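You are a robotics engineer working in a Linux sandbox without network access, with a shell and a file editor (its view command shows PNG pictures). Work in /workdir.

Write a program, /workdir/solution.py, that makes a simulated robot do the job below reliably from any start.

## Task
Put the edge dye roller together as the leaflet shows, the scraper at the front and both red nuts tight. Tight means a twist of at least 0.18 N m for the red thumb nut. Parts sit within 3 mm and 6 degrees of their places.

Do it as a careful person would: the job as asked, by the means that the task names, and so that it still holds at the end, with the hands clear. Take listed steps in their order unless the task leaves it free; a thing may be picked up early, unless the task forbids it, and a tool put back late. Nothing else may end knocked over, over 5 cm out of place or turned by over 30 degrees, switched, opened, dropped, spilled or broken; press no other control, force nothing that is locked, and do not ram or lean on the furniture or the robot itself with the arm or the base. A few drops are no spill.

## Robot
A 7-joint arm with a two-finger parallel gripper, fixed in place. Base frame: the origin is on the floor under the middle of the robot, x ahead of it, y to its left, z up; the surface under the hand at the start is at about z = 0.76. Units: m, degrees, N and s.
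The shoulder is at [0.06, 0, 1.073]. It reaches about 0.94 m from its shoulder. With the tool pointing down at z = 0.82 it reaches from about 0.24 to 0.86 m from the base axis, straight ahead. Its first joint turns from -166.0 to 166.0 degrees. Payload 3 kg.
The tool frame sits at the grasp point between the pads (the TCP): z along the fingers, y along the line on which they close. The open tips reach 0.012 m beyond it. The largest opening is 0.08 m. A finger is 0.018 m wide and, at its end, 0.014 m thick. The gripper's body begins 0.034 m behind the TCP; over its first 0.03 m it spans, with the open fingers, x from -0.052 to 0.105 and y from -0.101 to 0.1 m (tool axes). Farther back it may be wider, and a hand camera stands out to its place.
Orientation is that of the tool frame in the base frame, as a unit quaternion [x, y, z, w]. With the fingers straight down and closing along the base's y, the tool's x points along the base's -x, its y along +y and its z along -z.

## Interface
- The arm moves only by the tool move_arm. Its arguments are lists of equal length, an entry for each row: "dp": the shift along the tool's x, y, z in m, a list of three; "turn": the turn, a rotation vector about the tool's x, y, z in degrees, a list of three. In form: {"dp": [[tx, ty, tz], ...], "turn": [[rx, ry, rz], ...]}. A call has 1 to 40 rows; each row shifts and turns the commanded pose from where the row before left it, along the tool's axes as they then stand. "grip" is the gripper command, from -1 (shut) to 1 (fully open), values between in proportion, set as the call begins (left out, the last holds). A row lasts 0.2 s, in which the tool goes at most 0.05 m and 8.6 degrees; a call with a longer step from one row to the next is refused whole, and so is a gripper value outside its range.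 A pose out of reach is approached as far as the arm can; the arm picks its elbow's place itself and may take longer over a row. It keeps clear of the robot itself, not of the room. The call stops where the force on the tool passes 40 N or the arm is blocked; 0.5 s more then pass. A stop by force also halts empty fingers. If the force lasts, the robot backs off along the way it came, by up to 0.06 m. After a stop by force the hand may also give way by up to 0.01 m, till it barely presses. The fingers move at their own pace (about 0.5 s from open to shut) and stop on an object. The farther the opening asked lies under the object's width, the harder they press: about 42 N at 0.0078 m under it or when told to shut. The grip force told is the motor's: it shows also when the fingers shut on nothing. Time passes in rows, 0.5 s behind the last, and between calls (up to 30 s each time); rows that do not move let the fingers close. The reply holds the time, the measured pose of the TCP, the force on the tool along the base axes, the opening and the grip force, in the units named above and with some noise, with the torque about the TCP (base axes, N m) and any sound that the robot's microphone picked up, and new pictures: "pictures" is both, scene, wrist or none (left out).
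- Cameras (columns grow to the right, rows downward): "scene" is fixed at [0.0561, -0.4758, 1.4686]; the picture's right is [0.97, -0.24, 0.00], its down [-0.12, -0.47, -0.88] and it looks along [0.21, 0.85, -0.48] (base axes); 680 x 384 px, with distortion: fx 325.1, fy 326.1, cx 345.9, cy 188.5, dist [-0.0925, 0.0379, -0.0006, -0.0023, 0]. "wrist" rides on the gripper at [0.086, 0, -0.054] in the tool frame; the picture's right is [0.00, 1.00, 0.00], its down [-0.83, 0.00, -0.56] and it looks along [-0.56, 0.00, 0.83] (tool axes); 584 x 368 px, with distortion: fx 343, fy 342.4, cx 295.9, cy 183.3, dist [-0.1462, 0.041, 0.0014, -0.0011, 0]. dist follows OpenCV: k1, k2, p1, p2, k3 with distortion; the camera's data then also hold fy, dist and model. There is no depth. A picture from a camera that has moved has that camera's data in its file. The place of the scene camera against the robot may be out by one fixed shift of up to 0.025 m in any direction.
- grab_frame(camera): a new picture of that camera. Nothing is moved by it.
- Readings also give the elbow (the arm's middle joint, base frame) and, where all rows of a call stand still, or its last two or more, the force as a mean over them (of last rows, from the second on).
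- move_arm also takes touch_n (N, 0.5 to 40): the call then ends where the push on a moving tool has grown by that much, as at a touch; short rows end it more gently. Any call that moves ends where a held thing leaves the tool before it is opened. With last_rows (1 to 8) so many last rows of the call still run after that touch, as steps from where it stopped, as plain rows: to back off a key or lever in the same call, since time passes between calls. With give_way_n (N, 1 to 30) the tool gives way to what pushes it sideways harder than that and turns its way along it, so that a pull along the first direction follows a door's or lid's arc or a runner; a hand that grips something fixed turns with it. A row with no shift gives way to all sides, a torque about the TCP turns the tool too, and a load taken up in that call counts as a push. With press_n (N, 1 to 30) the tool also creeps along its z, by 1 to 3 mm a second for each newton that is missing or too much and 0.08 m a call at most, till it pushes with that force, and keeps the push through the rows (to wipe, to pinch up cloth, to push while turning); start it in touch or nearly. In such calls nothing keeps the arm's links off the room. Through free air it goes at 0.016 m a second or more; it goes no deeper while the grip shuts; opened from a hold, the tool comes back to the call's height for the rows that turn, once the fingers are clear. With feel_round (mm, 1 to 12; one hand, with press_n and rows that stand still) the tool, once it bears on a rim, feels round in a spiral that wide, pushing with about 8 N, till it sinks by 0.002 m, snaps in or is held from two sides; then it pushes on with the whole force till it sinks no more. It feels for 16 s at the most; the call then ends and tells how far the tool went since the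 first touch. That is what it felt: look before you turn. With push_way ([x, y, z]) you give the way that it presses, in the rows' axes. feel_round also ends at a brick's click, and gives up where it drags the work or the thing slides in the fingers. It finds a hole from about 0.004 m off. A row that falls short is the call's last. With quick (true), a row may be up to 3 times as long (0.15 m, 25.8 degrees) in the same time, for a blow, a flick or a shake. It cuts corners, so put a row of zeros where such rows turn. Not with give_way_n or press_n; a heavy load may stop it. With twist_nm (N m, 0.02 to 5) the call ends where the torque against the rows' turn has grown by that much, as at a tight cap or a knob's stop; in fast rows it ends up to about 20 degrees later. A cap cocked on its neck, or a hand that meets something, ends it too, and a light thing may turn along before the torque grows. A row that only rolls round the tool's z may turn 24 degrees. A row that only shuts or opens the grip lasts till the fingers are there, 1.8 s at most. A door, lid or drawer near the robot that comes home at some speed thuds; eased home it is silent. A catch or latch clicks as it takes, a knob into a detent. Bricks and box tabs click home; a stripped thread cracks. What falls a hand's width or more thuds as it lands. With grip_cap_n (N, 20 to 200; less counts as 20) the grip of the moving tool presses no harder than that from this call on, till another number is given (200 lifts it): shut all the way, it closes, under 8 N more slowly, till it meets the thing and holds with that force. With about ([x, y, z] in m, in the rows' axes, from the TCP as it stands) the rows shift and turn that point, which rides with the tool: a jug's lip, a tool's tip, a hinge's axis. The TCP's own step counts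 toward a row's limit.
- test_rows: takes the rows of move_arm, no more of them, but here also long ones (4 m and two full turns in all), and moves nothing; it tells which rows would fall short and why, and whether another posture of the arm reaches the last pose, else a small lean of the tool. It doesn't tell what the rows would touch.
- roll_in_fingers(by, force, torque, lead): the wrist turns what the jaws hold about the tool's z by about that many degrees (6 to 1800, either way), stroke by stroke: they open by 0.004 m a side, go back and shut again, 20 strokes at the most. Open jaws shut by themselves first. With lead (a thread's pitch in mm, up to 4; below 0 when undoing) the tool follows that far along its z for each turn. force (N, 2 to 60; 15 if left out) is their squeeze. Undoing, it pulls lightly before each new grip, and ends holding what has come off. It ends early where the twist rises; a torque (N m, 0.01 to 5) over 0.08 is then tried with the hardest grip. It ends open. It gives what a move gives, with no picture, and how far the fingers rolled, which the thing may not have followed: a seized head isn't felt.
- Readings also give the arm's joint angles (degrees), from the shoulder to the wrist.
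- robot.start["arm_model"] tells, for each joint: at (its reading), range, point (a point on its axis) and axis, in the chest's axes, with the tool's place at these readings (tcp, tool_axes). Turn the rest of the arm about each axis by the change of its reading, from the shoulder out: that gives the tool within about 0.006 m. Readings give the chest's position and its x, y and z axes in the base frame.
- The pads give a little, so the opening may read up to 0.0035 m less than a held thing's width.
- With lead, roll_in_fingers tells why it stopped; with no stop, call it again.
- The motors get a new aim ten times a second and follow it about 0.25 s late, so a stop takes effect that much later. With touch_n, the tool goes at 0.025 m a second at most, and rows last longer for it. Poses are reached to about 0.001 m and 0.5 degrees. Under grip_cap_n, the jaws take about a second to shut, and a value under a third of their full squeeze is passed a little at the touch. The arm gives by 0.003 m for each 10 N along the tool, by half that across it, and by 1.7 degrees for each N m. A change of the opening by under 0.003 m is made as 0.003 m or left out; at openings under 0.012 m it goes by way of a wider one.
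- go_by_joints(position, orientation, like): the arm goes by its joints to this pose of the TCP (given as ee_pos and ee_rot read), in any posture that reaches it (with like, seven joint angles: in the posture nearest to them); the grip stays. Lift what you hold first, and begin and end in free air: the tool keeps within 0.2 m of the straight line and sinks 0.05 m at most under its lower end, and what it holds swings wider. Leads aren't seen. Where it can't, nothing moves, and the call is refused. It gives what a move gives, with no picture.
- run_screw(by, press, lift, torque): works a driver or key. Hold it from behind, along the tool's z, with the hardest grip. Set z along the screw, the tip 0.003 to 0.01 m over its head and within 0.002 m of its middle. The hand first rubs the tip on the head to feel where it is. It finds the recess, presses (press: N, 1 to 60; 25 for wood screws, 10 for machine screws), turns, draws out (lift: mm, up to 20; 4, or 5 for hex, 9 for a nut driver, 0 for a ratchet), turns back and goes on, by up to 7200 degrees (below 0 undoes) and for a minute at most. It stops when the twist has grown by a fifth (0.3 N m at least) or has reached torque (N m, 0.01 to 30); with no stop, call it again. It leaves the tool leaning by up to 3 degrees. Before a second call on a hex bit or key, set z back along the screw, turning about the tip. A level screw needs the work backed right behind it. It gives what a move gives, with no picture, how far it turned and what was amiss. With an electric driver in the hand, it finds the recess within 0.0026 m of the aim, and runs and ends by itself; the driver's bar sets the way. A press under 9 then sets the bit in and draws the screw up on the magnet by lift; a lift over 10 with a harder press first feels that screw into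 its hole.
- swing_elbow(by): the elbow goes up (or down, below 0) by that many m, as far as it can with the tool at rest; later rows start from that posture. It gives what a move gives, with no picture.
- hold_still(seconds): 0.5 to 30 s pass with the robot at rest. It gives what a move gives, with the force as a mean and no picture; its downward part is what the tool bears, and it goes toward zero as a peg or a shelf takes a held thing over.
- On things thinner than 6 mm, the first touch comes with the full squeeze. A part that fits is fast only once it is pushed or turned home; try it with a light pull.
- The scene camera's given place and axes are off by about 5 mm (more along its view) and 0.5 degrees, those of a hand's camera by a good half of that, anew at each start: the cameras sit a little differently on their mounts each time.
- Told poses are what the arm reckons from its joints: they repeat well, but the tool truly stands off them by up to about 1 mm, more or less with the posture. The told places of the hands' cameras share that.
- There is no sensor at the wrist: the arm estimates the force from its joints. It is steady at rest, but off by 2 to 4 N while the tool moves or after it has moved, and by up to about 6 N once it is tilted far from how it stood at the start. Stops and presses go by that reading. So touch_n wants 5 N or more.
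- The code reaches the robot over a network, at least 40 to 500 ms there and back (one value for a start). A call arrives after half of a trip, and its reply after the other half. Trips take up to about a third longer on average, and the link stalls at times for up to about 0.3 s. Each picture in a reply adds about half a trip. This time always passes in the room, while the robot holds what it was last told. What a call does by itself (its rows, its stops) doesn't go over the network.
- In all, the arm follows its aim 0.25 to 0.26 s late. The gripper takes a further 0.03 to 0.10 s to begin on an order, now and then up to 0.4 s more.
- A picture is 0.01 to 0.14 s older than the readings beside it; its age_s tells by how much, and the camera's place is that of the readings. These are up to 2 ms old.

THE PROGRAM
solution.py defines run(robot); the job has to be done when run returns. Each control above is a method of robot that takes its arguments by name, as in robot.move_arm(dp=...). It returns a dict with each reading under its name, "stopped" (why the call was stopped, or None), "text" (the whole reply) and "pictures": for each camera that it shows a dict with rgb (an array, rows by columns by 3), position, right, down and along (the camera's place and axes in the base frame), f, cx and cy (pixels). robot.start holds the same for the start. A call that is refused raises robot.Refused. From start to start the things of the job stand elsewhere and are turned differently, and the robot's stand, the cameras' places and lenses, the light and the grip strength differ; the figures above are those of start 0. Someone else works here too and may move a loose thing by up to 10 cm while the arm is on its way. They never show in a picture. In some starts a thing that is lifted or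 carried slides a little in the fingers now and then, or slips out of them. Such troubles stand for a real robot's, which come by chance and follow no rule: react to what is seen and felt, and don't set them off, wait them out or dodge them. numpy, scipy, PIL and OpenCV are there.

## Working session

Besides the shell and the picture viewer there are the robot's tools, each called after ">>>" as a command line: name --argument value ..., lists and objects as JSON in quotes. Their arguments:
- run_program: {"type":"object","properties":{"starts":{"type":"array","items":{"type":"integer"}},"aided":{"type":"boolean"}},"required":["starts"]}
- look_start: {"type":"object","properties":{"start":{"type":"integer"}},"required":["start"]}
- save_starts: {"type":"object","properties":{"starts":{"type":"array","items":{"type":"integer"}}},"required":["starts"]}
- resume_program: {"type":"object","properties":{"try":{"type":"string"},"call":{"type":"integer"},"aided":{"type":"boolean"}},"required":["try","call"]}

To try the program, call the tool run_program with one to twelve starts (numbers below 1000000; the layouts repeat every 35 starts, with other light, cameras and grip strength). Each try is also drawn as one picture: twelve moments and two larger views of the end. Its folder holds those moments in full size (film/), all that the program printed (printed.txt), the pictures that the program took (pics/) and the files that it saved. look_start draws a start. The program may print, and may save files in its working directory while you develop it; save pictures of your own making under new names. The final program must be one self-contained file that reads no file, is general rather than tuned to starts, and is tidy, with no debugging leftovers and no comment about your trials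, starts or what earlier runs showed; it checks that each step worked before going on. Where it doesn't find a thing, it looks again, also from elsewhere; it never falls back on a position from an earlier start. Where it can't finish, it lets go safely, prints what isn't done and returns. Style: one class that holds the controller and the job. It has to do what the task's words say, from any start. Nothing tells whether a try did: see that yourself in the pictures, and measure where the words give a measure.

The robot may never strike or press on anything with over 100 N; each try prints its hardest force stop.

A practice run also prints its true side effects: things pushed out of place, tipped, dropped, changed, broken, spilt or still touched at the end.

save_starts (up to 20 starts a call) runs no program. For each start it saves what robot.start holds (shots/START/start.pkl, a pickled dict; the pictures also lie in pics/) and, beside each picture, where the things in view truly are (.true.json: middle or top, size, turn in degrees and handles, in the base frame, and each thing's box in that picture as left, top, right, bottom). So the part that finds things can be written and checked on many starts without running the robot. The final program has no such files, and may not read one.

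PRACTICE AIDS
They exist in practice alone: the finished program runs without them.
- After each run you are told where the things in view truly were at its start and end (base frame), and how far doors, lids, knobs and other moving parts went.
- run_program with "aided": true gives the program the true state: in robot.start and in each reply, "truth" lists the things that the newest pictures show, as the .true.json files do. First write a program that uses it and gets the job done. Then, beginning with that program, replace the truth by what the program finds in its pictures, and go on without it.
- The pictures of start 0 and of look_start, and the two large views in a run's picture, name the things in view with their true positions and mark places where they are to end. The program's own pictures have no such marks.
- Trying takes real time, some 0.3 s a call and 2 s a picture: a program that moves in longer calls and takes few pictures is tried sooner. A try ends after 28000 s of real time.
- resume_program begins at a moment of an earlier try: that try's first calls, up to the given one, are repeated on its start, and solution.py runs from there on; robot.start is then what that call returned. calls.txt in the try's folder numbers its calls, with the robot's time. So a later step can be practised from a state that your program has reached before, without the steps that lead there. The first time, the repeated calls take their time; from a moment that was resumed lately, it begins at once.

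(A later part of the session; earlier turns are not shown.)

```bash
cd /workdir && cat src/c_vision.py src/d_search.py
```

```text
# ---------------------------------------------------------------- pictures

def make_view(picture, hand=()):
    """A picture freed of its lens distortion, with its camera's pose and the hand that shows in it."""
    rows, columns = picture["rgb"].shape[:2]
    focus, margin = picture["f"], np.array([40, 24])
    centre = np.array([picture["cx"], picture["cy"]])
    lens = np.array([[focus, 0, centre[0]], [0, picture.get("fy", focus), centre[1]], [0, 0, 1]])
    plain = np.array([[focus, 0, centre[0] + margin[0]], [0, focus, centre[1] + margin[1]], [0, 0, 1]])
    size = (int(columns + 2 * margin[0]), int(rows + 2 * margin[1]))
    u, v = cv2.initUndistortRectifyMap(lens, np.array(picture.get("dist", np.zeros(5)), float), None,
                                       plain, size, cv2.CV_32FC1)
    rgb = cv2.remap(picture["rgb"].astype(np.float32), u, v, cv2.INTER_CUBIC, borderMode=cv2.BORDER_REPLICATE)
    rgb = np.clip(rgb, 0, 255)
    told = shift(*1000 * np.asarray(picture["position"]))
    told[:3, :3] = Rotation.from_matrix(np.c_[picture["right"], picture["down"], picture["along"]]).as_matrix()
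    valid = (u > 3) & (u < columns - 4) & (v > 3) & (v < rows - 4)
    return Record(rgb=rgb, tone=cv2.GaussianBlur(16 * np.sqrt(rgb + 8), (0, 0), 0.6), focus=focus,
                  valid=valid.astype(np.float32), centre=centre + margin, told=told, pose=told, hand=hand)


def project(view, points):
    local = (points - view.pose[:3, 3]) @ view.pose[:3, :3]
    return view.centre + view.focus * local[..., :2] / np.maximum(local[..., 2:], 1.0)


def sample(image, pixels):
    """The image at pixels of any array shape; zero outside it."""
    flat = np.clip(pixels.reshape(-1, 2), -9, 9999).astype(np.float32)
    padded = np.vstack([flat, np.zeros((1024 - len(flat) % 1024, 2), np.float32)]).reshape(-1, 1024, 2)
    values = cv2.remap(image, padded, None, cv2.INTER_LINEAR)
    return values.reshape(-1, *image.shape[2:])[:len(flat)].reshape(*pixels.shape[:-1], *image.shape[2:])


def in_sight(view, points, bodies):
    """Which of the points lie in the picture with no body and no finger before them."""
    seen = sample(view.valid, project(view, points)) > 0.99
    eye = view.pose[:3, 3]
    for body, grow in [(b, -0.25) for b in bodies] + [(b, 1.0) for b in view.hand]:
        back = inverse(body.pose)
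        local, local_eye = place(back, points), place(back, eye)
        ray, to_middle = local_eye - local, body.form.middle - local
        share = np.clip((to_middle * ray).sum(1) / (ray * ray).sum(1), 0, 1)
        near = seen & (np.linalg.norm(to_middle - share[:, None] * ray, axis=1) < body.form.radius + 2)
        if near.any():
            seen[near] = ~blocked(body.form.solids, local[near], local_eye, grow)
    return seen


def visible_edges(view, body, others):
    points, ways, facing = outline(body.form, place(inverse(body.pose), view.pose[:3, 3]))
    world = place(body.pose, points)
    across = np.linalg.norm(np.cross(unit(world - view.pose[:3, 3]), ways @ body.pose[:3, :3].T), axis=1)
    seen = in_sight(view, world, [body, *others]) & (across > 0.25)
    return points[seen], ways[seen], facing[seen] == 2


def match_edges(view, body, others, reach):
    """For each visible edge point, the steps in the picture within so many pixels across that edge."""
    points, ways, crease = visible_edges(view, body, others)
    pixels = project(view, place(body.pose, points))
    along = unit(project(view, place(body.pose, points + 0.5 * ways)) - pixels)
    normals = along[:, ::-1] * (-1, 1)
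    steps = np.arange(-reach - 1.5, reach + 1.6, 0.5)
    grid = pixels[:, None] + steps[:, None] * normals[:, None]
    lanes = [sample(view.tone, grid + side * along[:, None]) for side in (-1.2, 0, 1.2)]
    profile = sum(lanes) / 3
    slope = np.linalg.norm(profile[:, 2:] - profile[:, :-2], axis=2)
    askew = np.linalg.norm(lanes[2] - lanes[0], axis=2)[:, 2:-2] / 2.4
    before, peak, after = slope[:, :-2], slope[:, 1:-1], slope[:, 2:]
    where = steps[2:-2] + 0.25 * (before - after) / np.minimum(before - 2 * peak + after, -1e-6)
    strength = np.clip(peak - 1.5 * askew - 2.0, 0, None) * ((peak >= before) & (peak > after))
    best = np.argsort(-strength, axis=1)[:, :5]
    strength = np.take_along_axis(strength, best, 1)
    hue_step = np.take_along_axis(np.log((profile[:, 4:] + 1) / (profile[:, :-4] + 1)).std(2), best, 1) * crease[:, None]
    weights = strength / (strength + 8) * np.exp(-np.square(hue_step / 0.08))
    return Record(view=view, body=body, points=points, normals=normals, weights=weights, worth=1 - 0.5 * crease,
                  lines=(pixels * normals).sum(1)[:, None] + np.take_along_axis(where, best, 1))


def edge_errors(match, blur):
    """How far each edge point is from its likely step, the trust in that, and the pull of a shift on it."""
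    view = match.view
    world = place(match.body.pose, match.points)
    pixels = project(view, world)
    gaps = match.lines - (pixels * match.normals).sum(1)[:, None]
    odds = match.weights * np.exp(-0.5 * np.minimum((gaps / blur) ** 2, 60))
    total = odds.sum(1) + 1e-12
    depth = (world - view.pose[:3, 3]) @ view.pose[:3, 2]
    pull = np.c_[view.focus * match.normals, -((pixels - view.centre) * match.normals).sum(1)]
    return (odds * gaps).sum(1) / total, total / (total + 0.2), pull / depth[:, None] @ view.pose[:3, :3].T, world


def prior(pose, sigmas, axes=np.eye(3)):
    """A belief that a body is near a pose: three shifts and three turns along the given axes."""
    both = np.kron(np.eye(2), axes[:3, :3])
    return pose, both @ np.diag(1 / np.square(sigmas)) @ both.T


def fit(beliefs, views, others=(), reaches=(6, 3, 2), mount=None):
    """Move the bodies, and the camera on its mount if one is given, till their edges lie on the pictures'."""
    bodies = [body for body, _ in beliefs]
    size = 6 * len(bodies) + 6
    for reach in reaches:
        matches = [(k, match_edges(view, body, [b for b in [*bodies, *others] if b is not body], reach))
                   for view in views for k, body in enumerate(bodies)]
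        for blur in np.geomspace(0.6 * reach, max(0.22 * reach, 0.5), 5):
            normal, right = np.zeros((size, size)), np.zeros(size)
            for k, match in matches:
                error, trust, pull, world = edge_errors(match, blur)
                rows = np.zeros((len(error), size))
                lever = np.radians(np.cross(world - match.body.pose[:3, 3], pull))
                rows[:, 6 * k:6 * k + 6] = np.c_[pull, lever]
                if mount is not None:
                    camera, axes = match.view.pose, match.view.told[:3, :3]
                    rows[:, -6:] = -np.c_[pull @ axes, np.radians(np.cross(world - camera[:3, 3], pull)) @ axes]
                weighted = rows.T * trust / (1.0 + blur * blur)
                normal += weighted @ rows
                right += weighted @ error
            blocks = [(belief, body.pose) for body, belief in beliefs]
            blocks.append((prior(np.eye(4), (3, 3, 3, 0.4, 0.4, 0.4)), np.eye(4) if mount is None else mount))
            for k, ((expected, firmness), pose) in enumerate(blocks):
                normal[6 * k:6 * k + 6, 6 * k:6 * k + 6] += firmness
                right[6 * k:6 * k + 6] += firmness @ offset(pose, expected)
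            step = np.linalg.solve(normal, right).reshape(-1, 6)
            for body, change in zip(bodies, step):
                body.pose = nudged(body.pose, change)
            if mount is not None:
                mount = nudged(mount, step[-1])
                for view in views:
                    view.pose = view.told @ mount
    return mount


def edge_share(body, views, others=(), blur=0.8):
    """How well the pictures bear out the body's visible edges, from 0 to 1, and how many of these there are."""
    matches = [match_edges(view, body, others, 2) for view in views]
    count = sum(match.worth.sum() for match in matches) + 5
    return sum(edge_errors(match, blur)[1] @ match.worth for match in matches) / count, count


def best_fit(form, starts, sigmas, views, others, axes=np.eye(3), reaches=(8, 5, 3, 2, 2)):
    """Fit a shape from each start, given as a pose and a handicap: the best result's edge share and pose."""
    trials = []
    for pose, handicap in starts:
        body = Record(form=form, pose=pose)
        fit([(body, prior(pose, sigmas, axes))], views, others, reaches)
        share, count = edge_share(body, views, others)
        trials.append(((share - handicap - CHANCE) * count, share, body.pose))
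    return max(trials, key=lambda trial: trial[0])[1:]


def hues(rgb):
    red, green, blue = np.moveaxis(rgb + 4, -1, 0)
    return np.log(np.stack([red / green, blue / green, (red + green + blue) / 765], -1))


def wood_colour(view, base):
    """The colour of the board in this picture, against which all others are judged."""
    spots = place(base, [(x, y, 0) for x in range(-300, 301, 6) for y in range(-128, 70, 6)])
    colours = hues(sample(view.rgb, project(view, spots[in_sight(view, spots, [])])))
    colours = colours[likeness(colours - USUAL_WOOD, WOOD) > 0.5]
    return np.median(colours, 0) if len(colours) > 40 else USUAL_WOOD


def likeness(colours, ranges):
    low, high = np.transpose(ranges)
    inside = np.minimum(colours - low, high - colours) / (0.05, 0.05, 0.2)
    return np.clip(0.5 + inside, 0, 1).prod(-1).astype(np.float32)


def colour_map(view, ranges):
    return likeness(hues(cv2.GaussianBlur(view.rgb, (0, 0), 0.8)) - view.wood, ranges) * view.valid


def grain_map(view):
    """The direction of the picture's edges as a doubled angle, spread over a few pixels."""
    du, dv = (cv2.Sobel(view.tone, cv2.CV_32F, *order, scale=0.25) for order in ((1, 0), (0, 1)))
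    uu, vv, uv = (du * du).sum(2), (dv * dv).sum(2), (du * dv).sum(2)
    grain = np.dstack([vv - uu, -2 * uv]) / (uu + vv + 300)[..., None]
    return cv2.GaussianBlur(grain * view.valid[..., None], (0, 0), 1.8)


def thinned(points, count):
    return points[np.random.default_rng(0).permutation(len(points))[:count]]


def lying_poses(form, rest, spots):
    """The poses of a part put down on the spots: on the board, on the bench, or leaning from one to the other."""
    poses = np.tile(rest, (len(spots), 1, 1))
    poses[:, :2, 3] += spots
    skin_points = place(rest, form.skin)
    foot = skin_points[skin_points[:, 2] < 2]
    beyond = abs(spots - BOARD[:2]) - BOARD[3:5]
    for k, side in product((0, 1), SIDES):
        out, over = side * np.eye(3)[k], beyond[:, k]
        here = (beyond.argmax(1) == k) & (side * (spots[:, k] - BOARD[k]) > 0) & (over > 0)
        leaning = here & (over < (-foot @ out).max()) & ((foot @ out).max() > 15)
        poses[here & ~leaning, 2, 3] += BENCH_TOP
        for gap in np.unique(over[leaning]):
            tilt = np.degrees(np.arcsin(-BENCH_TOP / (gap + (foot @ out).max())))
            rows = leaning & (over == gap)
            poses[rows] = spin_about(out * (side * BOARD[k] + BOARD[3 + k]), np.cross(Z, out), tilt) @ poses[rows]
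    return poses


def over_views(views, poses, point, others, score):
    """The geometric mean of a score over those views in which each pose is in sight, less where these are few."""
    total, count = np.ones(len(poses)), np.zeros(len(poses))
    for k, view in enumerate(views):
        seen = in_sight(view, place_all(poses, point[None])[:, 0], others)
        if seen.any():
            total[seen] *= np.maximum(score(k, view, poses[seen]), 0.01)
            count[seen] += 1
    return total ** (1 / np.maximum(count, 1)) * (count + 0.2) / (count + 0.5) * (count > 0)


def scorers(kind, views, others):
    """Two ways to score poses of a kind of part: by its colour, and by its outline as well."""
    form = kind.form
    colours = [colour_map(view, kind.colour) for view in views]
    grains = [grain_map(view) for view in views]
    ring = np.array([(np.cos(a), np.sin(a)) for a in np.arange(0, 6.28, np.pi / 6)])

    def by_colour(poses, inside=thinned(kind.coloured, 24)):
        return over_views(views, poses, form.middle, others,
                          lambda k, view, some: sample(colours[k], project(view, place_all(some, inside))).mean(1))

    def by_outline(poses):
        eyes = [place(inverse(poses[0]), poses[0, :3, 3] + 1e3 * Z + 400 * way) for way in (X, Y, -X, -Y)]
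        edges, ways, _ = outline(form, np.mean(eyes, 0) + 1)
        faces = np.vstack([form.faces, np.tile(poses[0, 2, :3], (len(edges) - len(form.faces), 2, 1))])
        picked = thinned(np.arange(len(edges)), 160)
        picked = picked[~np.all([blocked(form.solids, edges[picked], eye, -0.25) for eye in eyes], 0)][:80]
        edges, ways, faces = edges[picked], ways[picked], faces[picked]

        def score(k, view, some):
            toward = np.einsum("nji,nj->ni", some[:, :3, :3], view.pose[:3, 3] - some[:, :3, 3]) - form.middle
            facing = (np.einsum("mfi,ni->nmf", faces, toward) > 0).any(2)
            pixels = project(view, place_all(some, edges))
            u, v = unit(project(view, place_all(some, edges + ways)) - pixels).transpose(2, 0, 1)
            match = dot(sample(grains[k], pixels), np.dstack([u * u - v * v, 2 * u * v]))
            around = np.take_along_axis(pixels, (pixels @ ring.T).argmax(1)[..., None], 1) + 5 * ring
            return dot(match, facing) / (facing.sum(1) + 1) * (1 - sample(colours[k], around).mean(1))

        return over_views(views, poses, form.middle, others, score)

    return by_colour, by_outline


def likeliest(form, batches, by_colour, by_outline, count, per_place):
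    """The best poses out of batches that each share one orientation, none too like a better one."""
    found = []
    for poses in batches:
        tint = by_colour(poses)
        good = np.argsort(-tint)[:max(60, 40000 // per_place ** 4)]
        poses, tint = poses[good[tint[good] > 0.25]], tint[good[tint[good] > 0.25]]
        if len(poses):
            score = tint * by_outline(poses)
            found += [(score[i], poses[i]) for i in np.argsort(-score)[:max(2, 600 // per_place ** 2)]]
    best = []
    for score, pose in sorted(found, key=lambda entry: -entry[0]):
        if len(best) == count or score < max(0.015, 0.35 * best[0][0] if best else 0):
            break
        rivals = [other for _, other in best if np.linalg.norm(place(pose, form.middle) - place(other, form.middle)) < 20]
        if len(rivals) < per_place and all(np.linalg.norm(offset(pose, other)[3:]) > 80 / per_place for other in rivals):
            best.append((score, pose))
    return [pose for _, pose in best]


def lying_guesses(kind, rest, period, views, board, spots):
    """The likeliest poses of a part that rests in one way somewhere on the spots."""
    by_colour, by_outline = scorers(kind, views, [])
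    spots = spots[by_colour(board @ lying_poses(kind.form, rest, spots)) > 0.08]
    batches = (board @ lying_poses(kind.form, spin(Z, yaw) @ rest, spots) for yaw in np.arange(0, period, 7.5))
    return likeliest(kind.form, batches, by_colour, by_outline, 6, 2) if len(spots) else []


def tumbled_guesses(kind, views, board, spots, others):
    """The likeliest poses of a part that may lie in any way, on anything, where its colour shows most."""
    by_colour, by_outline = scorers(kind, views, others)
    middle = kind.form.middle
    points = place(board, [(x, y, z) for x, y in spots[::2] for z in range(-6, 100, 4)])
    poses = np.tile(shift(*-middle), (len(points), 1, 1))
    poses[:, :3, 3] += points
    ball = middle + Rotation.random(24, 0).apply(np.resize(thinned(kind.coloured, 24), (24, 3)) - middle)
    tint = by_colour(poses, ball)
    turns = [spin(vector, 1) @ shift(*-middle) for vector in
             Rotation.random(max(300, 2400 // len(kind.twins)), 0).as_rotvec(degrees=True)]
    for _ in range(3):
        gap = np.linalg.norm(points - points[tint.argmax()], axis=1)
        near = points[np.argsort(-tint * (gap < 30))[:200]]
        if tint.max() > 0.12:
            moves = np.tile(np.eye(4), (len(near), 1, 1))
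            moves[:, :3, 3] = near
            yield likeliest(kind.form, (moves @ turn for turn in turns), by_colour, by_outline, 12, 6)
        tint = tint * (gap > 1.3 * kind.form.radius + 10)


def quality(kind, pose, views, others):
    """How well the pictures bear out a part at this pose, by edges and by colour."""
    inside = place(pose, thinned(kind.coloured, 60))
    colours = [hues(sample(view.rgb, project(view, inside[in_sight(view, inside, others)]))) - view.wood for view in views]
    tints = likeness(np.vstack(colours), kind.colour)
    share = edge_share(Record(form=kind.form, pose=pose), views, others, 1.1)[0]
    return share * min(1.0, 1.5 * tints.sum() / (len(tints) + 3))


def rough_base(view, bench):
    """Where a green slab lies in the middle of a long wooden board, facing the robot: (score, pose)."""
    green, wood = colour_map(view, GREEN), colour_map(view, WOOD)
    spots = np.array(list(product(np.arange(-1000, 1000, 8.0), np.arange(-1000, 1000, 8.0), [bench + 20])))
    spots = spots[(abs(np.hypot(*spots[:, :2].T) - 650) < 350) & (sample(green, project(view, spots)) > 0.5)]
    slab = np.array([(x, y, 8) for x in (-64, -32, 0, 32, 64) for y in (-44, -15, 15, 44)])
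    rim = np.array([(x * s, y, -11) for s in SIDES for x in (92, 140, 190, 240, 285) for y in (-115, -70, -20, 30, 58)])
    rim = np.vstack([rim, [(x, y, -11) for x in (-50, 0, 50) for y in (-115, -85)]])
    best = (0.0, None)
    for yaw in range(0, 360, 5):
        turn = spin(Z, yaw)
        here = spots[spots @ turn[:3, 1] > 0]
        if len(here):
            score = sample(green, project(view, here[:, None] + place(turn, slab))).mean(1) ** 2
            score *= sample(wood, project(view, here[:, None] + place(turn, rim))).mean(1)
            if score.max() > best[0]:
                best = (score.max(), shift(*here[score.argmax()] - 11 * Z) @ turn)
    return best
```

```bash
cd /workdir && cat src/e_robot.py src/f_find.py
```

```text
# ---------------------------------------------------------------- the controller and the job

class Mishap(Exception):
    """A step did not go as planned."""


class DyeRollerJob:
    """Finds the kit on its board and puts it together in the leaflet's order."""

    def __init__(self, robot):
        self.robot = robot
        self.read(robot.start)
        model = robot.start["arm_model"]
        joints = 1000 * (np.array(model["point"]) + robot.start.get("chest position", CHEST))
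        tip = 1000 * (np.array(model["tcp"]) + robot.start.get("chest position", CHEST))
        self.shoulder = joints[1]
        self.upper_arm, self.forearm = (np.linalg.norm(joints[3] - joints[k]) for k in (1, 5))
        self.forearm_dip = angle_between(joints[5] - joints[3], np.array(model["axis"][4]))
        self.hand_length = (tip - joints[5]) @ model["axis"][6]
        self.wrist_offset = np.linalg.norm(np.cross(tip - joints[5], model["axis"][6]))
        self.roll_range = model["range"][6]
        self.camera_on_tool = inverse(self.tool) @ make_view(robot.start["pictures"]["wrist"]).told
        self.camera_samples = 1
        self.mount = np.eye(4)
        self.board = None
        self.base = None
        self.fixtures = []
        self.parts = []
        self.held = None
        self.shunned = []

    # ------------------------------------------------------------ moving

    def read(self, reply):
        self.reply = reply
        self.tool = shift(*1000 * np.array(reply["ee_pos"]))
        self.tool[:3, :3] = Rotation.from_quat(reply["ee_rot"]).as_matrix()
        self.width = 1000 * reply["gripper_width"]
        self.force = np.array(reply["wrist_force"])
        return reply["stopped"]

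    def posture(self, tool):
        """Spare reach in mm, the last joint's angle, and how far the wrist's joints are from their limits."""
        down = tool[..., :3, 2]
        link = flange = tool[..., :3, 3] - self.hand_length * down - self.shoulder
        for _ in range(4):
            out = unit(link - dot(link, down)[..., None] * down)
            wrist = flange - self.wrist_offset * out
            span = np.linalg.norm(wrist, axis=-1)
            bend = np.arccos(np.minimum(1, (self.forearm ** 2 + span ** 2 - self.upper_arm ** 2) / (2 * self.forearm * span)))
            dip, side = bend[..., None] + np.radians(self.forearm_dip), unit(np.cross(Z, wrist))
            link = unit(np.cos(dip) * wrist + np.sin(dip) * np.cross(side, wrist))
        low, high = self.roll_range
        middle = (low + high) / 2
        roll = middle + wrap(np.degrees(np.arctan2(dot(out, tool[..., :3, 1]), -dot(out, tool[..., :3, 0]))) - middle)
        pitch, swivel = angle_between(link, down), angle_between(np.cross(out, down), side)
        free = np.min([roll - low, high - roll, pitch - 5, 170 - pitch, 135 - swivel, (span - 300) / 3], 0)
        return self.upper_arm + self.forearm - span, roll, free

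    def reaches(self, tool, spare=2.5, free=10):
        posture = self.posture(tool)
        return (posture[0] >= spare) & (posture[2] >= free)

    def drawn_in(self, tool):
        """The pose, brought as much nearer as the arm's length asks."""
        return shift(*1.1 * min(0, self.posture(tool)[0] - 2) * unit((tool[:3, 3] - self.shoulder) * (1, 1, 0))) @ tool

    def glide(self, start, end, step=45.0):
        """Poses along a straight line, rolling the way round that the last joint allows."""
        tilt = swing(start, end[:3, 2])
        twist = turn_of(inverse(spin(tilt, 1) @ start) @ end)[2]
        bearings = [np.degrees(np.arctan2(*(pose[:3, 3] - self.shoulder)[1::-1])) for pose in (start, end)]
        expected = self.posture(end)[1] - self.posture(start)[1] - wrap(bearings[1] - bearings[0])
        twist += 360 * round((expected - twist) / 360)
        way = end[:3, 3] - start[:3, 3]
        count = int(np.ceil(max(np.linalg.norm(way) / step, np.hypot(np.linalg.norm(tilt), twist) / 8.2, 1)))
        return [nudged(start, t * np.r_[way, tilt]) @ spin(Z, t * twist) for t in np.arange(1, count + 1) / count]

    def follow(self, poses, **options):
        """Run the tool through the poses; tell why it stopped, if it did."""
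        before = self.tool
        for first in range(0, len(poses), 40):
            steps = []
            for pose in poses[first:first + 40]:
                steps.append(inverse(before) @ pose)
                before = pose
            stopped = self.read(self.robot.move_arm(dp=[(s[:3, 3] / 1000).tolist() for s in steps],
                                                    turn=[turn_of(s).tolist() for s in steps], **options))
            if stopped:
                log("   stopped:", stopped[:110], self.force)
            if self.held and not self.grips(self.held.grasp):
                raise Mishap(f"the {self.held.kind.name} slipped out of the fingers")
            if stopped:
                return stopped
        return None

    def go(self, target, step=45.0, **options):
        return self.follow(self.glide(self.tool, target, step), **options)

    def settle(self, target, within=0.3, tries=5):
        """Work the tool through its joints' dead band onto the target."""
        for _ in range(tries):
            error = offset(self.tool, target)
            if np.linalg.norm(error[:3]) < within and np.linalg.norm(error[3:]) < 1.2 * within:
                break
            self.follow([nudged(self.tool, 0.7 * error), nudged(self.tool, 0.7 * error)])

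    def set_fingers(self, width, **options):
        width = min(width, 80)
        for _ in range(2):
            self.follow([self.tool], grip=float(width / 40 - 1), **options)
            if width <= 0 or abs(self.width - width) < 3.5:
                break

    def grips(self, grasp):
        return max(grasp.width - 4.5, 0.7) < self.width < grasp.width + 2.5

    def others(self, part):
        return [self.base] + [other for other in self.parts if other is not part]

    def obstacles(self, *but):
        return [body for body in self.fixtures + self.others(None) if all(body is not other for other in but)]

    def room_along(self, poses, width, *but, enough=16.0):
        """The least clearance of the hand, and of what it holds, over the poses."""
        points = hand_skin(width)
        if self.held:
            points = np.vstack([points, place(self.held.in_hand, self.held.form.skin)])
        bodies = self.obstacles(self.held, *but)
        for pose in poses:
            enough = clearance(place(pose, points), bodies, enough)
        return enough

    def route(self, target):
        """A clear way to the target: over the top, if need be with the hand upright or by way of the board's front."""
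        if self.board is None:
            return self.glide(self.tool, target)
        room = self.room_along([target], self.width)
        needed = self.room_along([self.tool], self.width, enough=room) - 2
        free = min(9, self.posture(self.tool)[2], self.posture(target)[2]) - 2
        for detour, height in product(range(3 * (room > 0)), (60, 85, 110, 140, 170, 200) if self.held else (140, 180)):
            level = self.board[2, 3] + height
            up, over = (self.drawn_in(raised(pose, max(0, level - pose[2, 3]))) for pose in (self.tool, target))
            turning = [nudged(pose, np.r_[(detour - 1) * (self.on_board(0, -90, height) - pose[:3, 3]), swing(pose, -Z)])
                       for pose in (up, over) if detour]
            poses = [self.tool]
            for stop in (up, *turning, over, target):
                if np.linalg.norm(offset(poses[-1], stop)) > 0.05 or stop is target:
                    poses += self.glide(poses[-1], stop, 20.0 if self.held else 35.0)
            if self.reaches(np.array(poses[1:]), -1, free).all() and self.room_along(poses, self.width) >= needed:
                return poses[1:]
        return None

    def travel(self, target, poses=None):
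        poses = poses or self.route(target)
        if poses is None:
            raise Mishap("no clear way for the hand")
        stopped = self.follow(poses)
        if stopped or np.linalg.norm(offset(self.tool, target)) > 8:
            raise Mishap(f"the hand did not get there ({stopped})")

    # ------------------------------------------------------------ looking

    def snap(self):
        """A picture from the hand's camera, taken at rest."""
        self.follow([self.tool], pictures="wrist")
        view = make_view(self.reply["pictures"]["wrist"])
        self.camera_samples += 1
        self.camera_on_tool = nudged(self.camera_on_tool,
                                     offset(self.camera_on_tool, inverse(self.tool) @ view.told) / self.camera_samples)
        view.pose = view.told @ self.mount
        view.tool = view.told @ inverse(self.camera_on_tool)
        view.hand = [fingers_at(view.tool, self.width)]
        view.wood = USUAL_WOOD if self.board is None else wood_colour(view, self.board)
        return view

    def look_at(self, target, span, toward=-Z, along=None):
        """A picture of the target from about that far and that direction, its long side along a given line."""
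        outward = unit((target - self.shoulder) * (1, 1, 0))
        roll_now = self.posture(self.tool)[1]
        options = []
        for lean, roll in product((0, 10, 20, 30, 45), range(0, 360, 15)):
            axis = unit(unit(toward) + np.tan(np.radians(lean)) * outward)
            camera = shift(*target - span * axis)
            right = unit(np.cross(axis, outward))
            camera[:3, :3] = np.c_[right, np.cross(axis, right), axis]
            camera = camera @ spin(Z, roll)
            tool = camera @ inverse(self.camera_on_tool)
            spare, roll_then, free = self.posture(tool)
            if spare > 10 and free > 18:
                askew = 0 if along is None else 90 - abs(90 - angle_between(camera[:3, 0], along))
                sideways = abs(tool[2, 1]) * 15
                options.append((lean + 0.6 * angle_between(tool[:3, 2], -Z) + 0.5 * askew + sideways
                                + 0.03 * abs(roll_then - roll_now), tool))
        for _, tool in sorted(options, key=lambda option: option[0])[:30]:
            poses = (self.board is None or self.room_along([tool], self.width) >= 15) and self.route(tool)
            if poses:
                self.travel(tool, poses)
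                return self.snap()
        raise Mishap("no place to look from")

    def on_board(self, x, y, z):
        return place(self.board, (x, y, z))

    def set_board(self, pose):
        self.board = pose
        self.fixtures = [Record(form=form, pose=pose) for form in (HOLDERS, ROOM)]

    def set_base(self, pose):
        """Take a new measure of the base's place, for the seated parts too."""
        self.base = Record(form=BASE, pose=levelled(pose))
        for part in self.parts:
            if part.seat is not None:
                part.pose = self.base.pose @ part.seat

    def find_base(self):
        """Find the base in the first pictures, or else by looking round, and measure it."""
        views = [make_view(picture) for picture in self.robot.start["pictures"].values()]
        for heading in (30, -10, 70, -50, 110, -90, None):
            for view in views:
                view.wood = USUAL_WOOD
            score, rough = max((rough_base(view, BENCH_HEIGHT) for view in views), key=lambda found: found[0])
            if score > 0.3 and self.measure_base(rough):
                return
            if heading is not None:
                self.go(shift(0, 0, max(0, 1120 - self.tool[2, 3])) @ self.tool)
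                self.travel(spin(Z, heading) @ shift(500, 0, 1120) @ spin(Y, 174))
                views = [self.snap(), make_view(self.robot.grab_frame(camera="scene")["pictures"]["scene"])]
        raise Mishap("the base was not found")

    def measure_base(self, rough):
        """Fit the base, and with it the camera's true place on the hand, in pictures from several sides."""
        view = self.look_at(rough[:3, 3], 420, -Z + 0.3 * rough[:3, 1], rough[:3, 0])
        score, rough = rough_base(view, BENCH_HEIGHT)
        if score < 0.3:
            return False
        view.wood = wood_colour(view, rough)
        spots = np.array(list(product(np.arange(-27.0, 28, 3), repeat=2)))
        starts = [(pose, 0) for pose in lying_guesses(BASE_KIND, *resting(BASE), [view], rough, spots)
                  if pose[:3, 1] @ rough[:3, 1] > 0.8]
        if not starts:
            return False
        self.set_base(best_fit(BASE, starts, (6, 6, 4, 0.2, 0.2, 4), [view], [])[1])
        self.set_board(self.base.pose)
        views = [view] + [self.look_at(self.on_board(0, 0, 30), 230, self.board[:3, :3] @ toward)
                          for toward in ((0, 0.8, -1), (0.6, 0.2, -1), (0, 0, -1), (-0.6, 0.2, -1))]
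        for reaches in ((12, 8, 5), (4, 3, 2, 2)):
            belief = prior(levelled(self.base.pose), (6, 6, 4, 0.02, 0.02, 3))
            self.mount = fit([(self.base, belief)], views, (), reaches, self.mount)
        self.set_board(levelled(self.base.pose))
        share = edge_share(self.base, views[1:])[0]
        log("base", self.base.pose[:3, 3], turn_of(self.base.pose), "mount", offset(np.eye(4), self.mount), share)
        if share < 0.4:
            self.board, self.mount = None, np.eye(4)
        return self.board is not None

    def track_base(self, view):
        """Follow the base's small shifts by one more picture; tell whether it was seen in its place."""
        starts = [(self.base.pose @ shift(x, y), 0.03 * any((x, y))) for x, y in product((0, -2.5, 2.5), repeat=2)]
        share, pose = best_fit(BASE, starts, (1.5, 1.5, 0.7, 0.1, 0.1, 0.5), [view], self.parts, reaches=(4, 3, 2, 2))
        log("  base", share, offset(self.base.pose, pose))
        if share > 0.35:
            self.set_base(pose)
        return share > 0.35

    def check_base(self):
        """Make sure of the base's place, and look for it on the board if it has been pushed away."""
        axes = self.board[:3, :3]
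        if not self.track_base(self.look_at(place(self.base.pose, 30 * Z), 260, axes @ (0, 0.2, -1))):
            views = [self.look_at(self.on_board(70 * side, -20, 0), 330, axes @ (0, 0.15, -1), axes[:, 0]) for side in SIDES]
            starts = [(pose, 0) for pose in lying_guesses(BASE_KIND, *resting(BASE), views, self.board, SPOTS)]
            share, pose = best_fit(BASE, starts + [(self.base.pose, 0)], (6, 6, 2, 0.1, 0.1, 4), views, [])
            log("BASE SOUGHT", share, offset(self.base.pose, pose))
            if share > 0.3:
                self.set_base(pose)

    # ------------------------------------------------------------ finding the parts

    def candidates(self, kind, views, spots, thorough):
        """Groups of poses in which the pictures may show a part of this kind, the likeliest first."""
        others = self.others(None)
        if thorough:
            groups, sigmas = tumbled_guesses(kind, views, self.board, spots, others), (5, 5, 5, 10, 10, 10)
        else:
            groups = (lying_guesses(kind, *rest, views, self.board, spots) for rest in kind.rests)
            sigmas = (4, 4, 2, 2, 2, 4)
        for poses in groups:
            found = [Record(kind=kind, form=kind.form, pose=pose, seat=None) for pose in poses]
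            for body in found:
                fit([(body, prior(body.pose, sigmas))], views, others, (9, 7, 5, 3, 2) if thorough else (5, 3, 2))
                body.quality = quality(kind, body.pose, views, others)
            yield sorted(found, key=lambda body: -body.quality)

    def is_free(self, body):
        """Whether nothing else that is known takes up this part's place."""
        return clearance(place(body.pose, body.form.core), self.obstacles(body)) > -1.5

    def missing(self, kind):
        return len(kind.seats) - sum(part.kind is kind for part in self.parts)

    def pick_out(self, kinds, views, spots, thorough=False):
        """Add those of the missing parts that the pictures show; doubtful ones get a closer look."""
        doubtful = []
        for kind in filter(self.missing, kinds):
            for group in self.candidates(kind, views, spots, thorough):
                for body in group:
                    if self.missing(kind) and self.is_free(body):
                        if body.quality > SURE:
                            self.parts.append(body)
                        elif body.quality > 0.5 * SURE:
                            doubtful.append(body)
                if not self.missing(kind):
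                    break
        for body in sorted(doubtful, key=lambda body: -body.quality)[:4]:
            if self.missing(body.kind) and self.is_free(body) and self.inspect(body):
                self.parts.append(body)
        log("  ", [(part.kind.name[:5], np.round(offset(np.eye(4), inverse(self.board) @ part.pose)).astype(int).tolist(), round(float(part.quality), 2)) for part in self.parts if part.seat is None])

    def survey(self, *kinds):
        """Look the board over, from other places if need be, till all parts of these kinds are known."""
        axes = self.board[:3, :3]
        for y, pitch, span in ((-15, 0.15, 310), (-80, -0.1, 260), (20, 0.6, 260)):
            if any(map(self.missing, kinds)):
                views = [self.look_at(self.on_board(x, y, 0), span, axes @ (lean, pitch, -1), axes[:, 0])
                         for x, lean in ((-270, 0.1), (-150, -0.2), (40, 0), (210, 0))]
                self.pick_out(KINDS, views, SPOTS)
                self.pick_out(kinds, views, SPOTS, thorough=True)

    def inspect(self, part):
        """Measure a loose part from near by and from two sides, which way round too; tell whether it is there."""
        middle = place(part.pose, part.form.middle)
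        outward = unit((middle - self.shoulder) * (1, 1, 0))
        views = [self.look_at(middle, 190, -Z + 0.25 * outward + 0.3 * side * np.cross(Z, outward)) for side in SIDES]
        starts = [(part.pose, 0)] + [(part.pose @ spin_about(part.form.middle, axis, 180), handicap)
                                     for axis, handicap in ((Z, 0.01), (X, 0.04), (Y, 0.04))]
        pose = best_fit(part.form, starts, (4, 4, 3, 5, 5, 5), views, self.others(part))[1]
        pose = best_fit(part.form, [(pose, 0)], (3, 3, 3, 4, 4, 4), views, self.others(part), reaches=(4, 3, 2, 2))[1]
        if part.kind is THUMB_NUT:
            pose = pose @ spin(Z, np.degrees(np.arctan2(-pose[2, 0], pose[2, 1])))
        part.quality = quality(part.kind, pose, views, self.others(part))
        log("inspect", part.kind.name, part.quality, offset(part.pose, pose))
        if part.quality > LIKELY:
            part.pose = pose
        return part.quality > LIKELY

    def seek(self, part):
        """Look for a lost part round the place where it was last."""
        last = place(inverse(self.board) @ part.pose, part.form.middle) * (1, 1, 0)
        axes, near = self.board[:3, :3], SPOTS[np.linalg.norm(SPOTS - last[:2], axis=1) < 160]
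        views = [self.look_at(self.on_board(*last), 300, axes @ (*lean, -1), axes[:, 0])
                 for lean in ((-0.4, 0.1), (0, 0.45), (0.4, 0.1))]
        self.pick_out([part.kind], views, near)
        self.pick_out([part.kind], views, near, thorough=True)
```

```bash
cd /workdir && cat src/g_hands.py src/h_nuts.py
```

```text
    # ------------------------------------------------------------ planning

    def strain(self, kind, pose, tools, lift):
        """A cost for the lean of each grasp with the part at this pose; endless where the hand cannot get there."""
        lean = np.degrees(np.arccos(np.clip(-tools[:, :3, 2] @ pose[2, :3], -1, 1)))
        good, roll = lean < 56, np.zeros(len(tools))
        lowest = place(pose, kind.form.skin)[:, 2].min()
        for corners, floor in ((TIP_CORNERS, lowest), (PALM_CORNERS, min(lowest, self.board[2, 3]) + 1)):
            good[good] = place_all(pose @ tools[good], corners)[..., 2].min(1) > floor + 0.3
        for above, back in ((0, APPROACH), (lift, 0), (0, 0)):
            good[good] = self.reaches(raised(pose, above) @ tools[good] @ shift(0, 0, -back))
        roll[good] = self.posture(pose @ tools[good])[1]
        return np.where(good, (lean / 15) ** 2, np.inf), roll

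    def best_grasp(self, part, pose, goals, lead, short=0.0):
        """The easiest way to take the part at this pose and set it on one of the goals, or None."""
        kind = part.kind
        costs, roll = self.strain(kind, pose, kind.tools, 50)
        for tool in self.shunned:
            costs += 12 * np.exp(-np.square(np.linalg.norm((pose @ kind.tools - tool)[:, :3, :3], axis=(1, 2)) / 0.5))
        usable = np.flatnonzero(np.isfinite(costs))
        table = []
        for goal in goals:
            more, roll_there = self.strain(kind, self.base.pose @ goal, kind.tools[usable], lead + 16)
            table.append((kind.costs + costs)[usable] + more + 0.01 * abs(roll_there - roll[usable]))
        table = np.reshape(table, (len(goals), len(usable)))
        best, ways_in = None, {}
        for g, k in zip(*np.unravel_index(np.argsort(table, axis=None)[:6000], table.shape)):
            cost, grasp = table[g, k], kind.grasps[usable[k]]
            if cost >= (best.cost if best else np.inf):
                break
            if k not in ways_in:
                ways_in[k] = self.way_in(part, pose, grasp)
            room, opening = ways_in[k]
            if cost + tightness(room) < (best.cost if best else np.inf):
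                put = raised(self.base.pose @ goals[g] @ grasp.tool, short)
                cost += tightness(room) + tightness(self.room_along(
                    [put, raised(put, lead), put @ shift(0, 0, -20)], min(80, grasp.width + RELEASE), part, enough=8))
                if cost < (best.cost if best else np.inf):
                    best = Record(cost=cost, grasp=grasp, goal=goals[g], opening=opening,
                                  lead=lead, short=short, final=lead > 0)
        return best

    def way_in(self, part, pose, grasp):
        """The room that the fingers have on their way round the part at this pose, and the opening that gives most."""
        itself = Record(form=part.form, pose=np.eye(4))
        best = (0, 0)
        tools = np.array([grasp.tool @ shift(0, 0, -back) for back in (0, 15, APPROACH)])
        for slack in (18, 12, 7):
            width = min(80, max(13, grasp.width + slack))
            if (width - grasp.width) / 2 > best[0]:
                room = clearance(place_all(tools[:2], hand_skin(width)).reshape(-1, 3), [itself], 8)
                if room > max(1.5, best[0]):
                    best = max(best, (self.room_along(pose @ tools, width, part, enough=room), width))
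        return best

    def parking(self, part, rests):
        """Poses in the base's frame in which a part can be set down in these ways on free parts of the board."""
        radius = part.form.radius
        spots = place(self.board, list(product(np.arange(-260.0, 261, 10), np.arange(radius - 130, 70 - radius, 10), [8])))
        bodies = self.others(part) + self.fixtures[:1]
        room = np.min([distance(body.form.solids, place(inverse(body.pose), spots)) for body in bodies], 0) - radius
        merit = np.minimum(room, 45) - 0.06 * np.linalg.norm(spots - self.shoulder, axis=1)
        poses = []
        for _ in range(4):
            spot = spots[merit.argmax()]
            merit[np.linalg.norm(spots - spot, axis=1) < 80] = -np.inf
            poses += [shift(*spot - 8 * Z) @ spin(Z, yaw) @ rest for rest, period in rests for yaw in range(0, period, 30)]
        return [inverse(self.base.pose) @ pose for pose in poses if clearance(place(pose, part.form.skin), bodies) > 8]

    def next_move(self, part, goals):
        """A move that takes the part to its seat, or else to a parking place from which fewer moves lead there."""
        lead, short = part.kind.lead, part.kind.slides_home
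        untried = self.parking(part, part.kind.rests)
        for _ in range(4):
            plan = self.best_grasp(part, part.pose, goals, lead, short)
            if plan:
                return plan
            onward = [self.best_grasp(part, self.base.pose @ pose, goals, lead, short) for pose in untried]
            least = min((plan.cost for plan in onward if plan), default=0)
            goals = [pose @ twin for pose, plan in zip(untried, onward) if plan and plan.cost < least + 10
                     for twin in part.kind.twins]
            untried = [pose for pose, plan in zip(untried, onward) if not plan or plan.cost >= least + 10]
            lead, short = 0, 0
        return None

    # ------------------------------------------------------------ taking and putting

    def take(self, part, plan):
        """Grip the part as planned and lift it clear."""
        grasp, name = plan.grasp, part.kind.name
        self.shunned.append(part.pose @ grasp.tool)
        self.set_fingers(plan.opening)
        self.travel(part.pose @ grasp.tool @ shift(0, 0, -APPROACH))
        view = self.snap()
        pose = best_fit(part.form, [(part.pose, 0)], (2, 2, 0.7, 0.7, 0.7, 2), [view], self.others(part))[1]
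        log("refit", name, quality(part.kind, pose, [view], self.others(part)), offset(part.pose, pose))
        if quality(part.kind, pose, [view], self.others(part)) < 0.7 * LIKELY:
            raise Mishap(f"the {name} is not where it was")
        part.pose, part.origin, target = pose, pose, pose @ grasp.tool
        self.settle(target @ shift(0, 0, -APPROACH), 0.8)
        thin = place(pose, part.form.skin)[:, 2].max() - place(target, TIP_CORNERS)[:, 2].min() < 5
        touched = self.go(target @ shift(0, 0, -8), 4, touch_n=8) or self.go(raised(target, -3 * thin), 2, touch_n=7)
        if np.linalg.norm(offset(self.tool, target)[:3]) > 4.5:
            raise Mishap(f"the fingers met something at the {name}")
        self.settle(raised(self.tool, 0.4) if touched or thin else target, 0.5, 3)
        self.set_fingers(0)
        log("gripped", self.width, self.reply["grip_force"], self.force, offset(target, self.tool))
        if not self.grips(grasp):
            raise Mishap(f"the {name} was not gripped")
        self.held, part.in_hand, part.grasp = part, inverse(self.tool) @ part.pose, grasp
        lifts = [raised(self.tool, height) for height in (30, 45, 60, 75)]
        self.go(next((tool for tool in lifts if self.room_along([tool], self.width) > 3), lifts[0]), 6)

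    def sight(self, plan):
        """Measure the held part and the base in one picture: the tool's pose that sets the part on its goal.

        In free air the part may have slid down or tipped in the fingers; among the others, only been pushed up."""
        part, view = self.held, self.snap()
        middle = place(part.in_hand, part.form.middle)
        gravity = -Z @ view.tool[:3, :3] * (1, 0, 1)
        if (view.tool @ part.in_hand - self.base.pose @ plan.goal)[2, 3] > plan.lead + 1:
            moves, sigmas, reaches = product((0, 6, 12), (0, -5, 5), (0, -10, 10)), (3, 1.5, 3, 1, 4, 1), (8, 5, 3, 2, 2)
        else:
            moves, sigmas, reaches = product((0, -4, -8), [0], [0]), (0.4, 0.4, 1, 0.5, 1, 0.5), (4, 3, 2, 2)
        starts = [(view.tool @ shift(*slide * gravity + ahead * X) @ spin_about(middle, Y, tip) @ part.in_hand,
                   0.06 * any((slide, ahead, tip)) + 0.002 * abs(tip)) for slide, ahead, tip in moves]
        share, part.pose = best_fit(part.form, starts, sigmas, [view], self.others(part), view.tool, reaches)
        log("sight", part.kind.name, share, offset(part.in_hand, inverse(view.tool) @ part.pose))
        if share < 0.3:
            raise Mishap(f"the {part.kind.name} does not lie in the fingers as it should")
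        part.in_hand = inverse(view.tool) @ part.pose
        if plan.final and not self.track_base(view):
            raise Mishap("the base is not where it was")
        log("  off", offset(self.base.pose @ plan.goal, part.pose))
        return self.base.pose @ plan.goal @ inverse(part.pose) @ self.tool

    def put(self, plan):
        """Bring the held part over its goal, line it up by sight and lower it till it sits."""
        part, lead = self.held, plan.lead
        self.travel(raised(self.base.pose @ plan.goal @ inverse(part.in_hand), lead + 22))
        for _ in range(3):
            target = self.sight(plan)
            if not self.reaches(target, 0.5, 2) or self.room_along([raised(target, lead + 8)], self.width) < 0:
                break
            self.go(raised(target, lead + 16), 4)
            self.settle(raised(target, lead + 15), 0.6)
            for height in (lead + 9, lead + 3, *np.arange(lead - 14, 10, -24), -1.5):
                target = self.sight(plan)
                if self.go(raised(target, height), 2, touch_n=7):
                    break
            for may_feel in (plan.final, plan.final, False):
                log("  lowered", offset(target, self.tool), self.force)
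                if (self.tool - target)[2, 3] < 2 + plan.short:
                    return
                if may_feel:
                    self.follow([self.tool] * 2, press_n=7, feel_round=3, push_way=(-Z @ self.tool[:3, :3]).tolist())
                    target = self.sight(plan)
            self.go(raised(self.tool, lead + 20 - (self.tool - target)[2, 3]), 6)
        raise Mishap(f"the {part.kind.name} does not go into its place")

    def release(self, plan):
        part, self.held = self.held, None
        part.pose = self.base.pose @ plan.goal
        self.set_fingers(max(13, part.grasp.width + RELEASE))
        self.go(self.tool @ shift(0, 0, -APPROACH), 8)

    def put_aside(self):
        """Set the held part down, in the grip that it has, on a free part of the board or where it came from."""
        part, options = self.held, []
        goals = [goal @ twin for goal in self.parking(part, part.kind.rests) for twin in part.kind.twins]
        for goal in goals + [inverse(self.base.pose) @ part.origin]:
            tool = self.base.pose @ goal @ inverse(part.in_hand)
            cost = self.strain(part.kind, self.base.pose @ goal, inverse(part.in_hand)[None], 30)[0][0]
            if np.isfinite(cost) and self.room_along([raised(tool, 10)], self.width + RELEASE) > 1:
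                options.append((cost + 0.01 * abs(self.posture(tool)[1] - self.posture(self.tool)[1]), goal, tool))
        if not options:
            raise Mishap(f"no place to set the {part.kind.name} down")
        _, goal, tool = min(options, key=lambda option: option[0])
        self.travel(raised(tool, 30))
        self.go(raised(tool, -8), 2, touch_n=7)
        self.release(Record(goal=goal))

    def sits(self, part, goal, views):
        """Whether the pictures show the part at its goal, and nowhere near by much better."""
        pose, others = self.base.pose @ goal, self.others(part)
        there, fitted = best_fit(part.form, [(pose, 0)], (0.5, 0.5, 0.3, 0.7, 0.7, 0.7), views, others, reaches=(4, 2, 2))
        starts = [(raised(pose, height), 0) for height in (0, 4, 8)]
        near, part.pose = best_fit(part.form, starts, (2, 2, 3, 4, 4, 3), views, others)
        log("sits", part.kind.name, there, near, offset(pose, fitted), offset(pose, part.pose))
        return there > max(0.35, 0.8 * near) and is_close(part.form, pose, fitted)

    # ------------------------------------------------------------ tightening

    def nut_stroke(self, nut):
        """Where a long tightening stroke begins, with as little lean as will reach, and how many degrees it spans."""
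        axis = self.base.pose @ shift(*nut.seat[:2, 3])
        for lean in (0, 4, -4, 8, -8, 14, -14, 22, -22, 30, -30):
            holds = [spin(Z, -angle) @ shift(0, 0, 95 + abs(lean) / 8) @ spin(Y, 180 + lean) for angle in range(0, 360, 6)]
            good = 2 * [self.reaches(axis @ hold, free=15) and self.reaches(raised(axis @ hold, 25))
                        and self.room_along([axis @ hold], NUT_OPENING, nut) > 1.5 for hold in holds]
            for count in (31, 25, 20, 15, 10):
                starts = [hold for k, hold in enumerate(holds) if all(good[k:k + count])]
                if starts:
                    log("stroke", lean, count)
                    return min(starts, key=lambda hold: abs(self.posture(axis @ hold)[1] + 3 * count + 45)), 6 * (count - 1)
        raise Mishap("a nut is out of reach")

    def measure_nut(self, nut):
        """Look at a nut on its stud: the stud's axis, and the nut's height above the floor."""
        view = self.snap()
        self.track_base(view)
        starts = [(raised(nut.pose, step), 0) for step in (0, -2, 2)]
        share, pose = best_fit(NUT, starts, (0.7, 0.7, 2, 0.3, 0.3, 0.3), [view], self.others(nut), reaches=(6, 4, 2))
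        x, y, z = (inverse(self.base.pose) @ pose)[:3, 3]
        log("  nut", share, np.array([x, y, z - PLATE_TOP, pose[2, 3]]))
        if share < 0.3:
            raise Mishap("a nut is not on its stud")
        nut.seat = shift(*nut.seat[:2, 3], z)
        return self.base.pose @ shift(x, y), pose[2, 3]

    def turn_nut(self, axis, hold, span, twist):
        """One stroke in a fresh grip, up to a twist; tell how far it went."""
        self.settle(axis @ hold, 0.4, 3)
        self.set_fingers(0, grip_cap_n=NUT_GRIP)
        if abs(self.width - 27) > 4:
            raise Mishap("a nut was not gripped")
        start = self.tool
        self.follow([axis @ shift(0, 0, -PITCH * angle / 360) @ spin(Z, -angle) @ hold
                     for angle in np.linspace(0, span, span // 8 + 2)[1:]], twist_nm=twist)
        turned = (20 - offset(start, self.tool)[5]) % 360 - 20
        log("stroke", turned, self.width, self.reply["grip_force"], self.force, self.reply["torque"][2])
        self.set_fingers(NUT_OPENING, grip_cap_n=200)
        self.go(axis @ hold)
        return turned

    def tighten(self, nut):
        """Turn a nut down till the fingers slip on it and it withstands the test twist.

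        The grip is capped so that the fingers slip at about twice the twist asked for."""
        hold, span = self.nut_stroke(nut)
        self.set_fingers(NUT_OPENING)
        self.travel(raised(self.base.pose @ shift(*nut.seat[:2, 3]) @ hold, 25))
        if self.go(self.measure_nut(nut)[0] @ hold, 4, touch_n=8):
            raise Mishap("the fingers met something at a nut")
        turned, heights = 0, []
        for _ in range(4500 // span):
            axis, height = self.measure_nut(nut)
            earlier = [then for angle, then in heights if angle < turned - 280]
            heights.append((turned, height))
            if earlier and earlier[-1] - height < 0.3 and nut.seat[2, 3] < PLATE_TOP + 2:
                if self.turn_nut(axis, hold, 54, TWIST) < 45:
                    self.go(raised(self.tool, 25), 8)
                    return
            turned += max(self.turn_nut(axis, hold, span, 3 * TWIST), span / 2)
        raise Mishap("a nut does not come tight")
```

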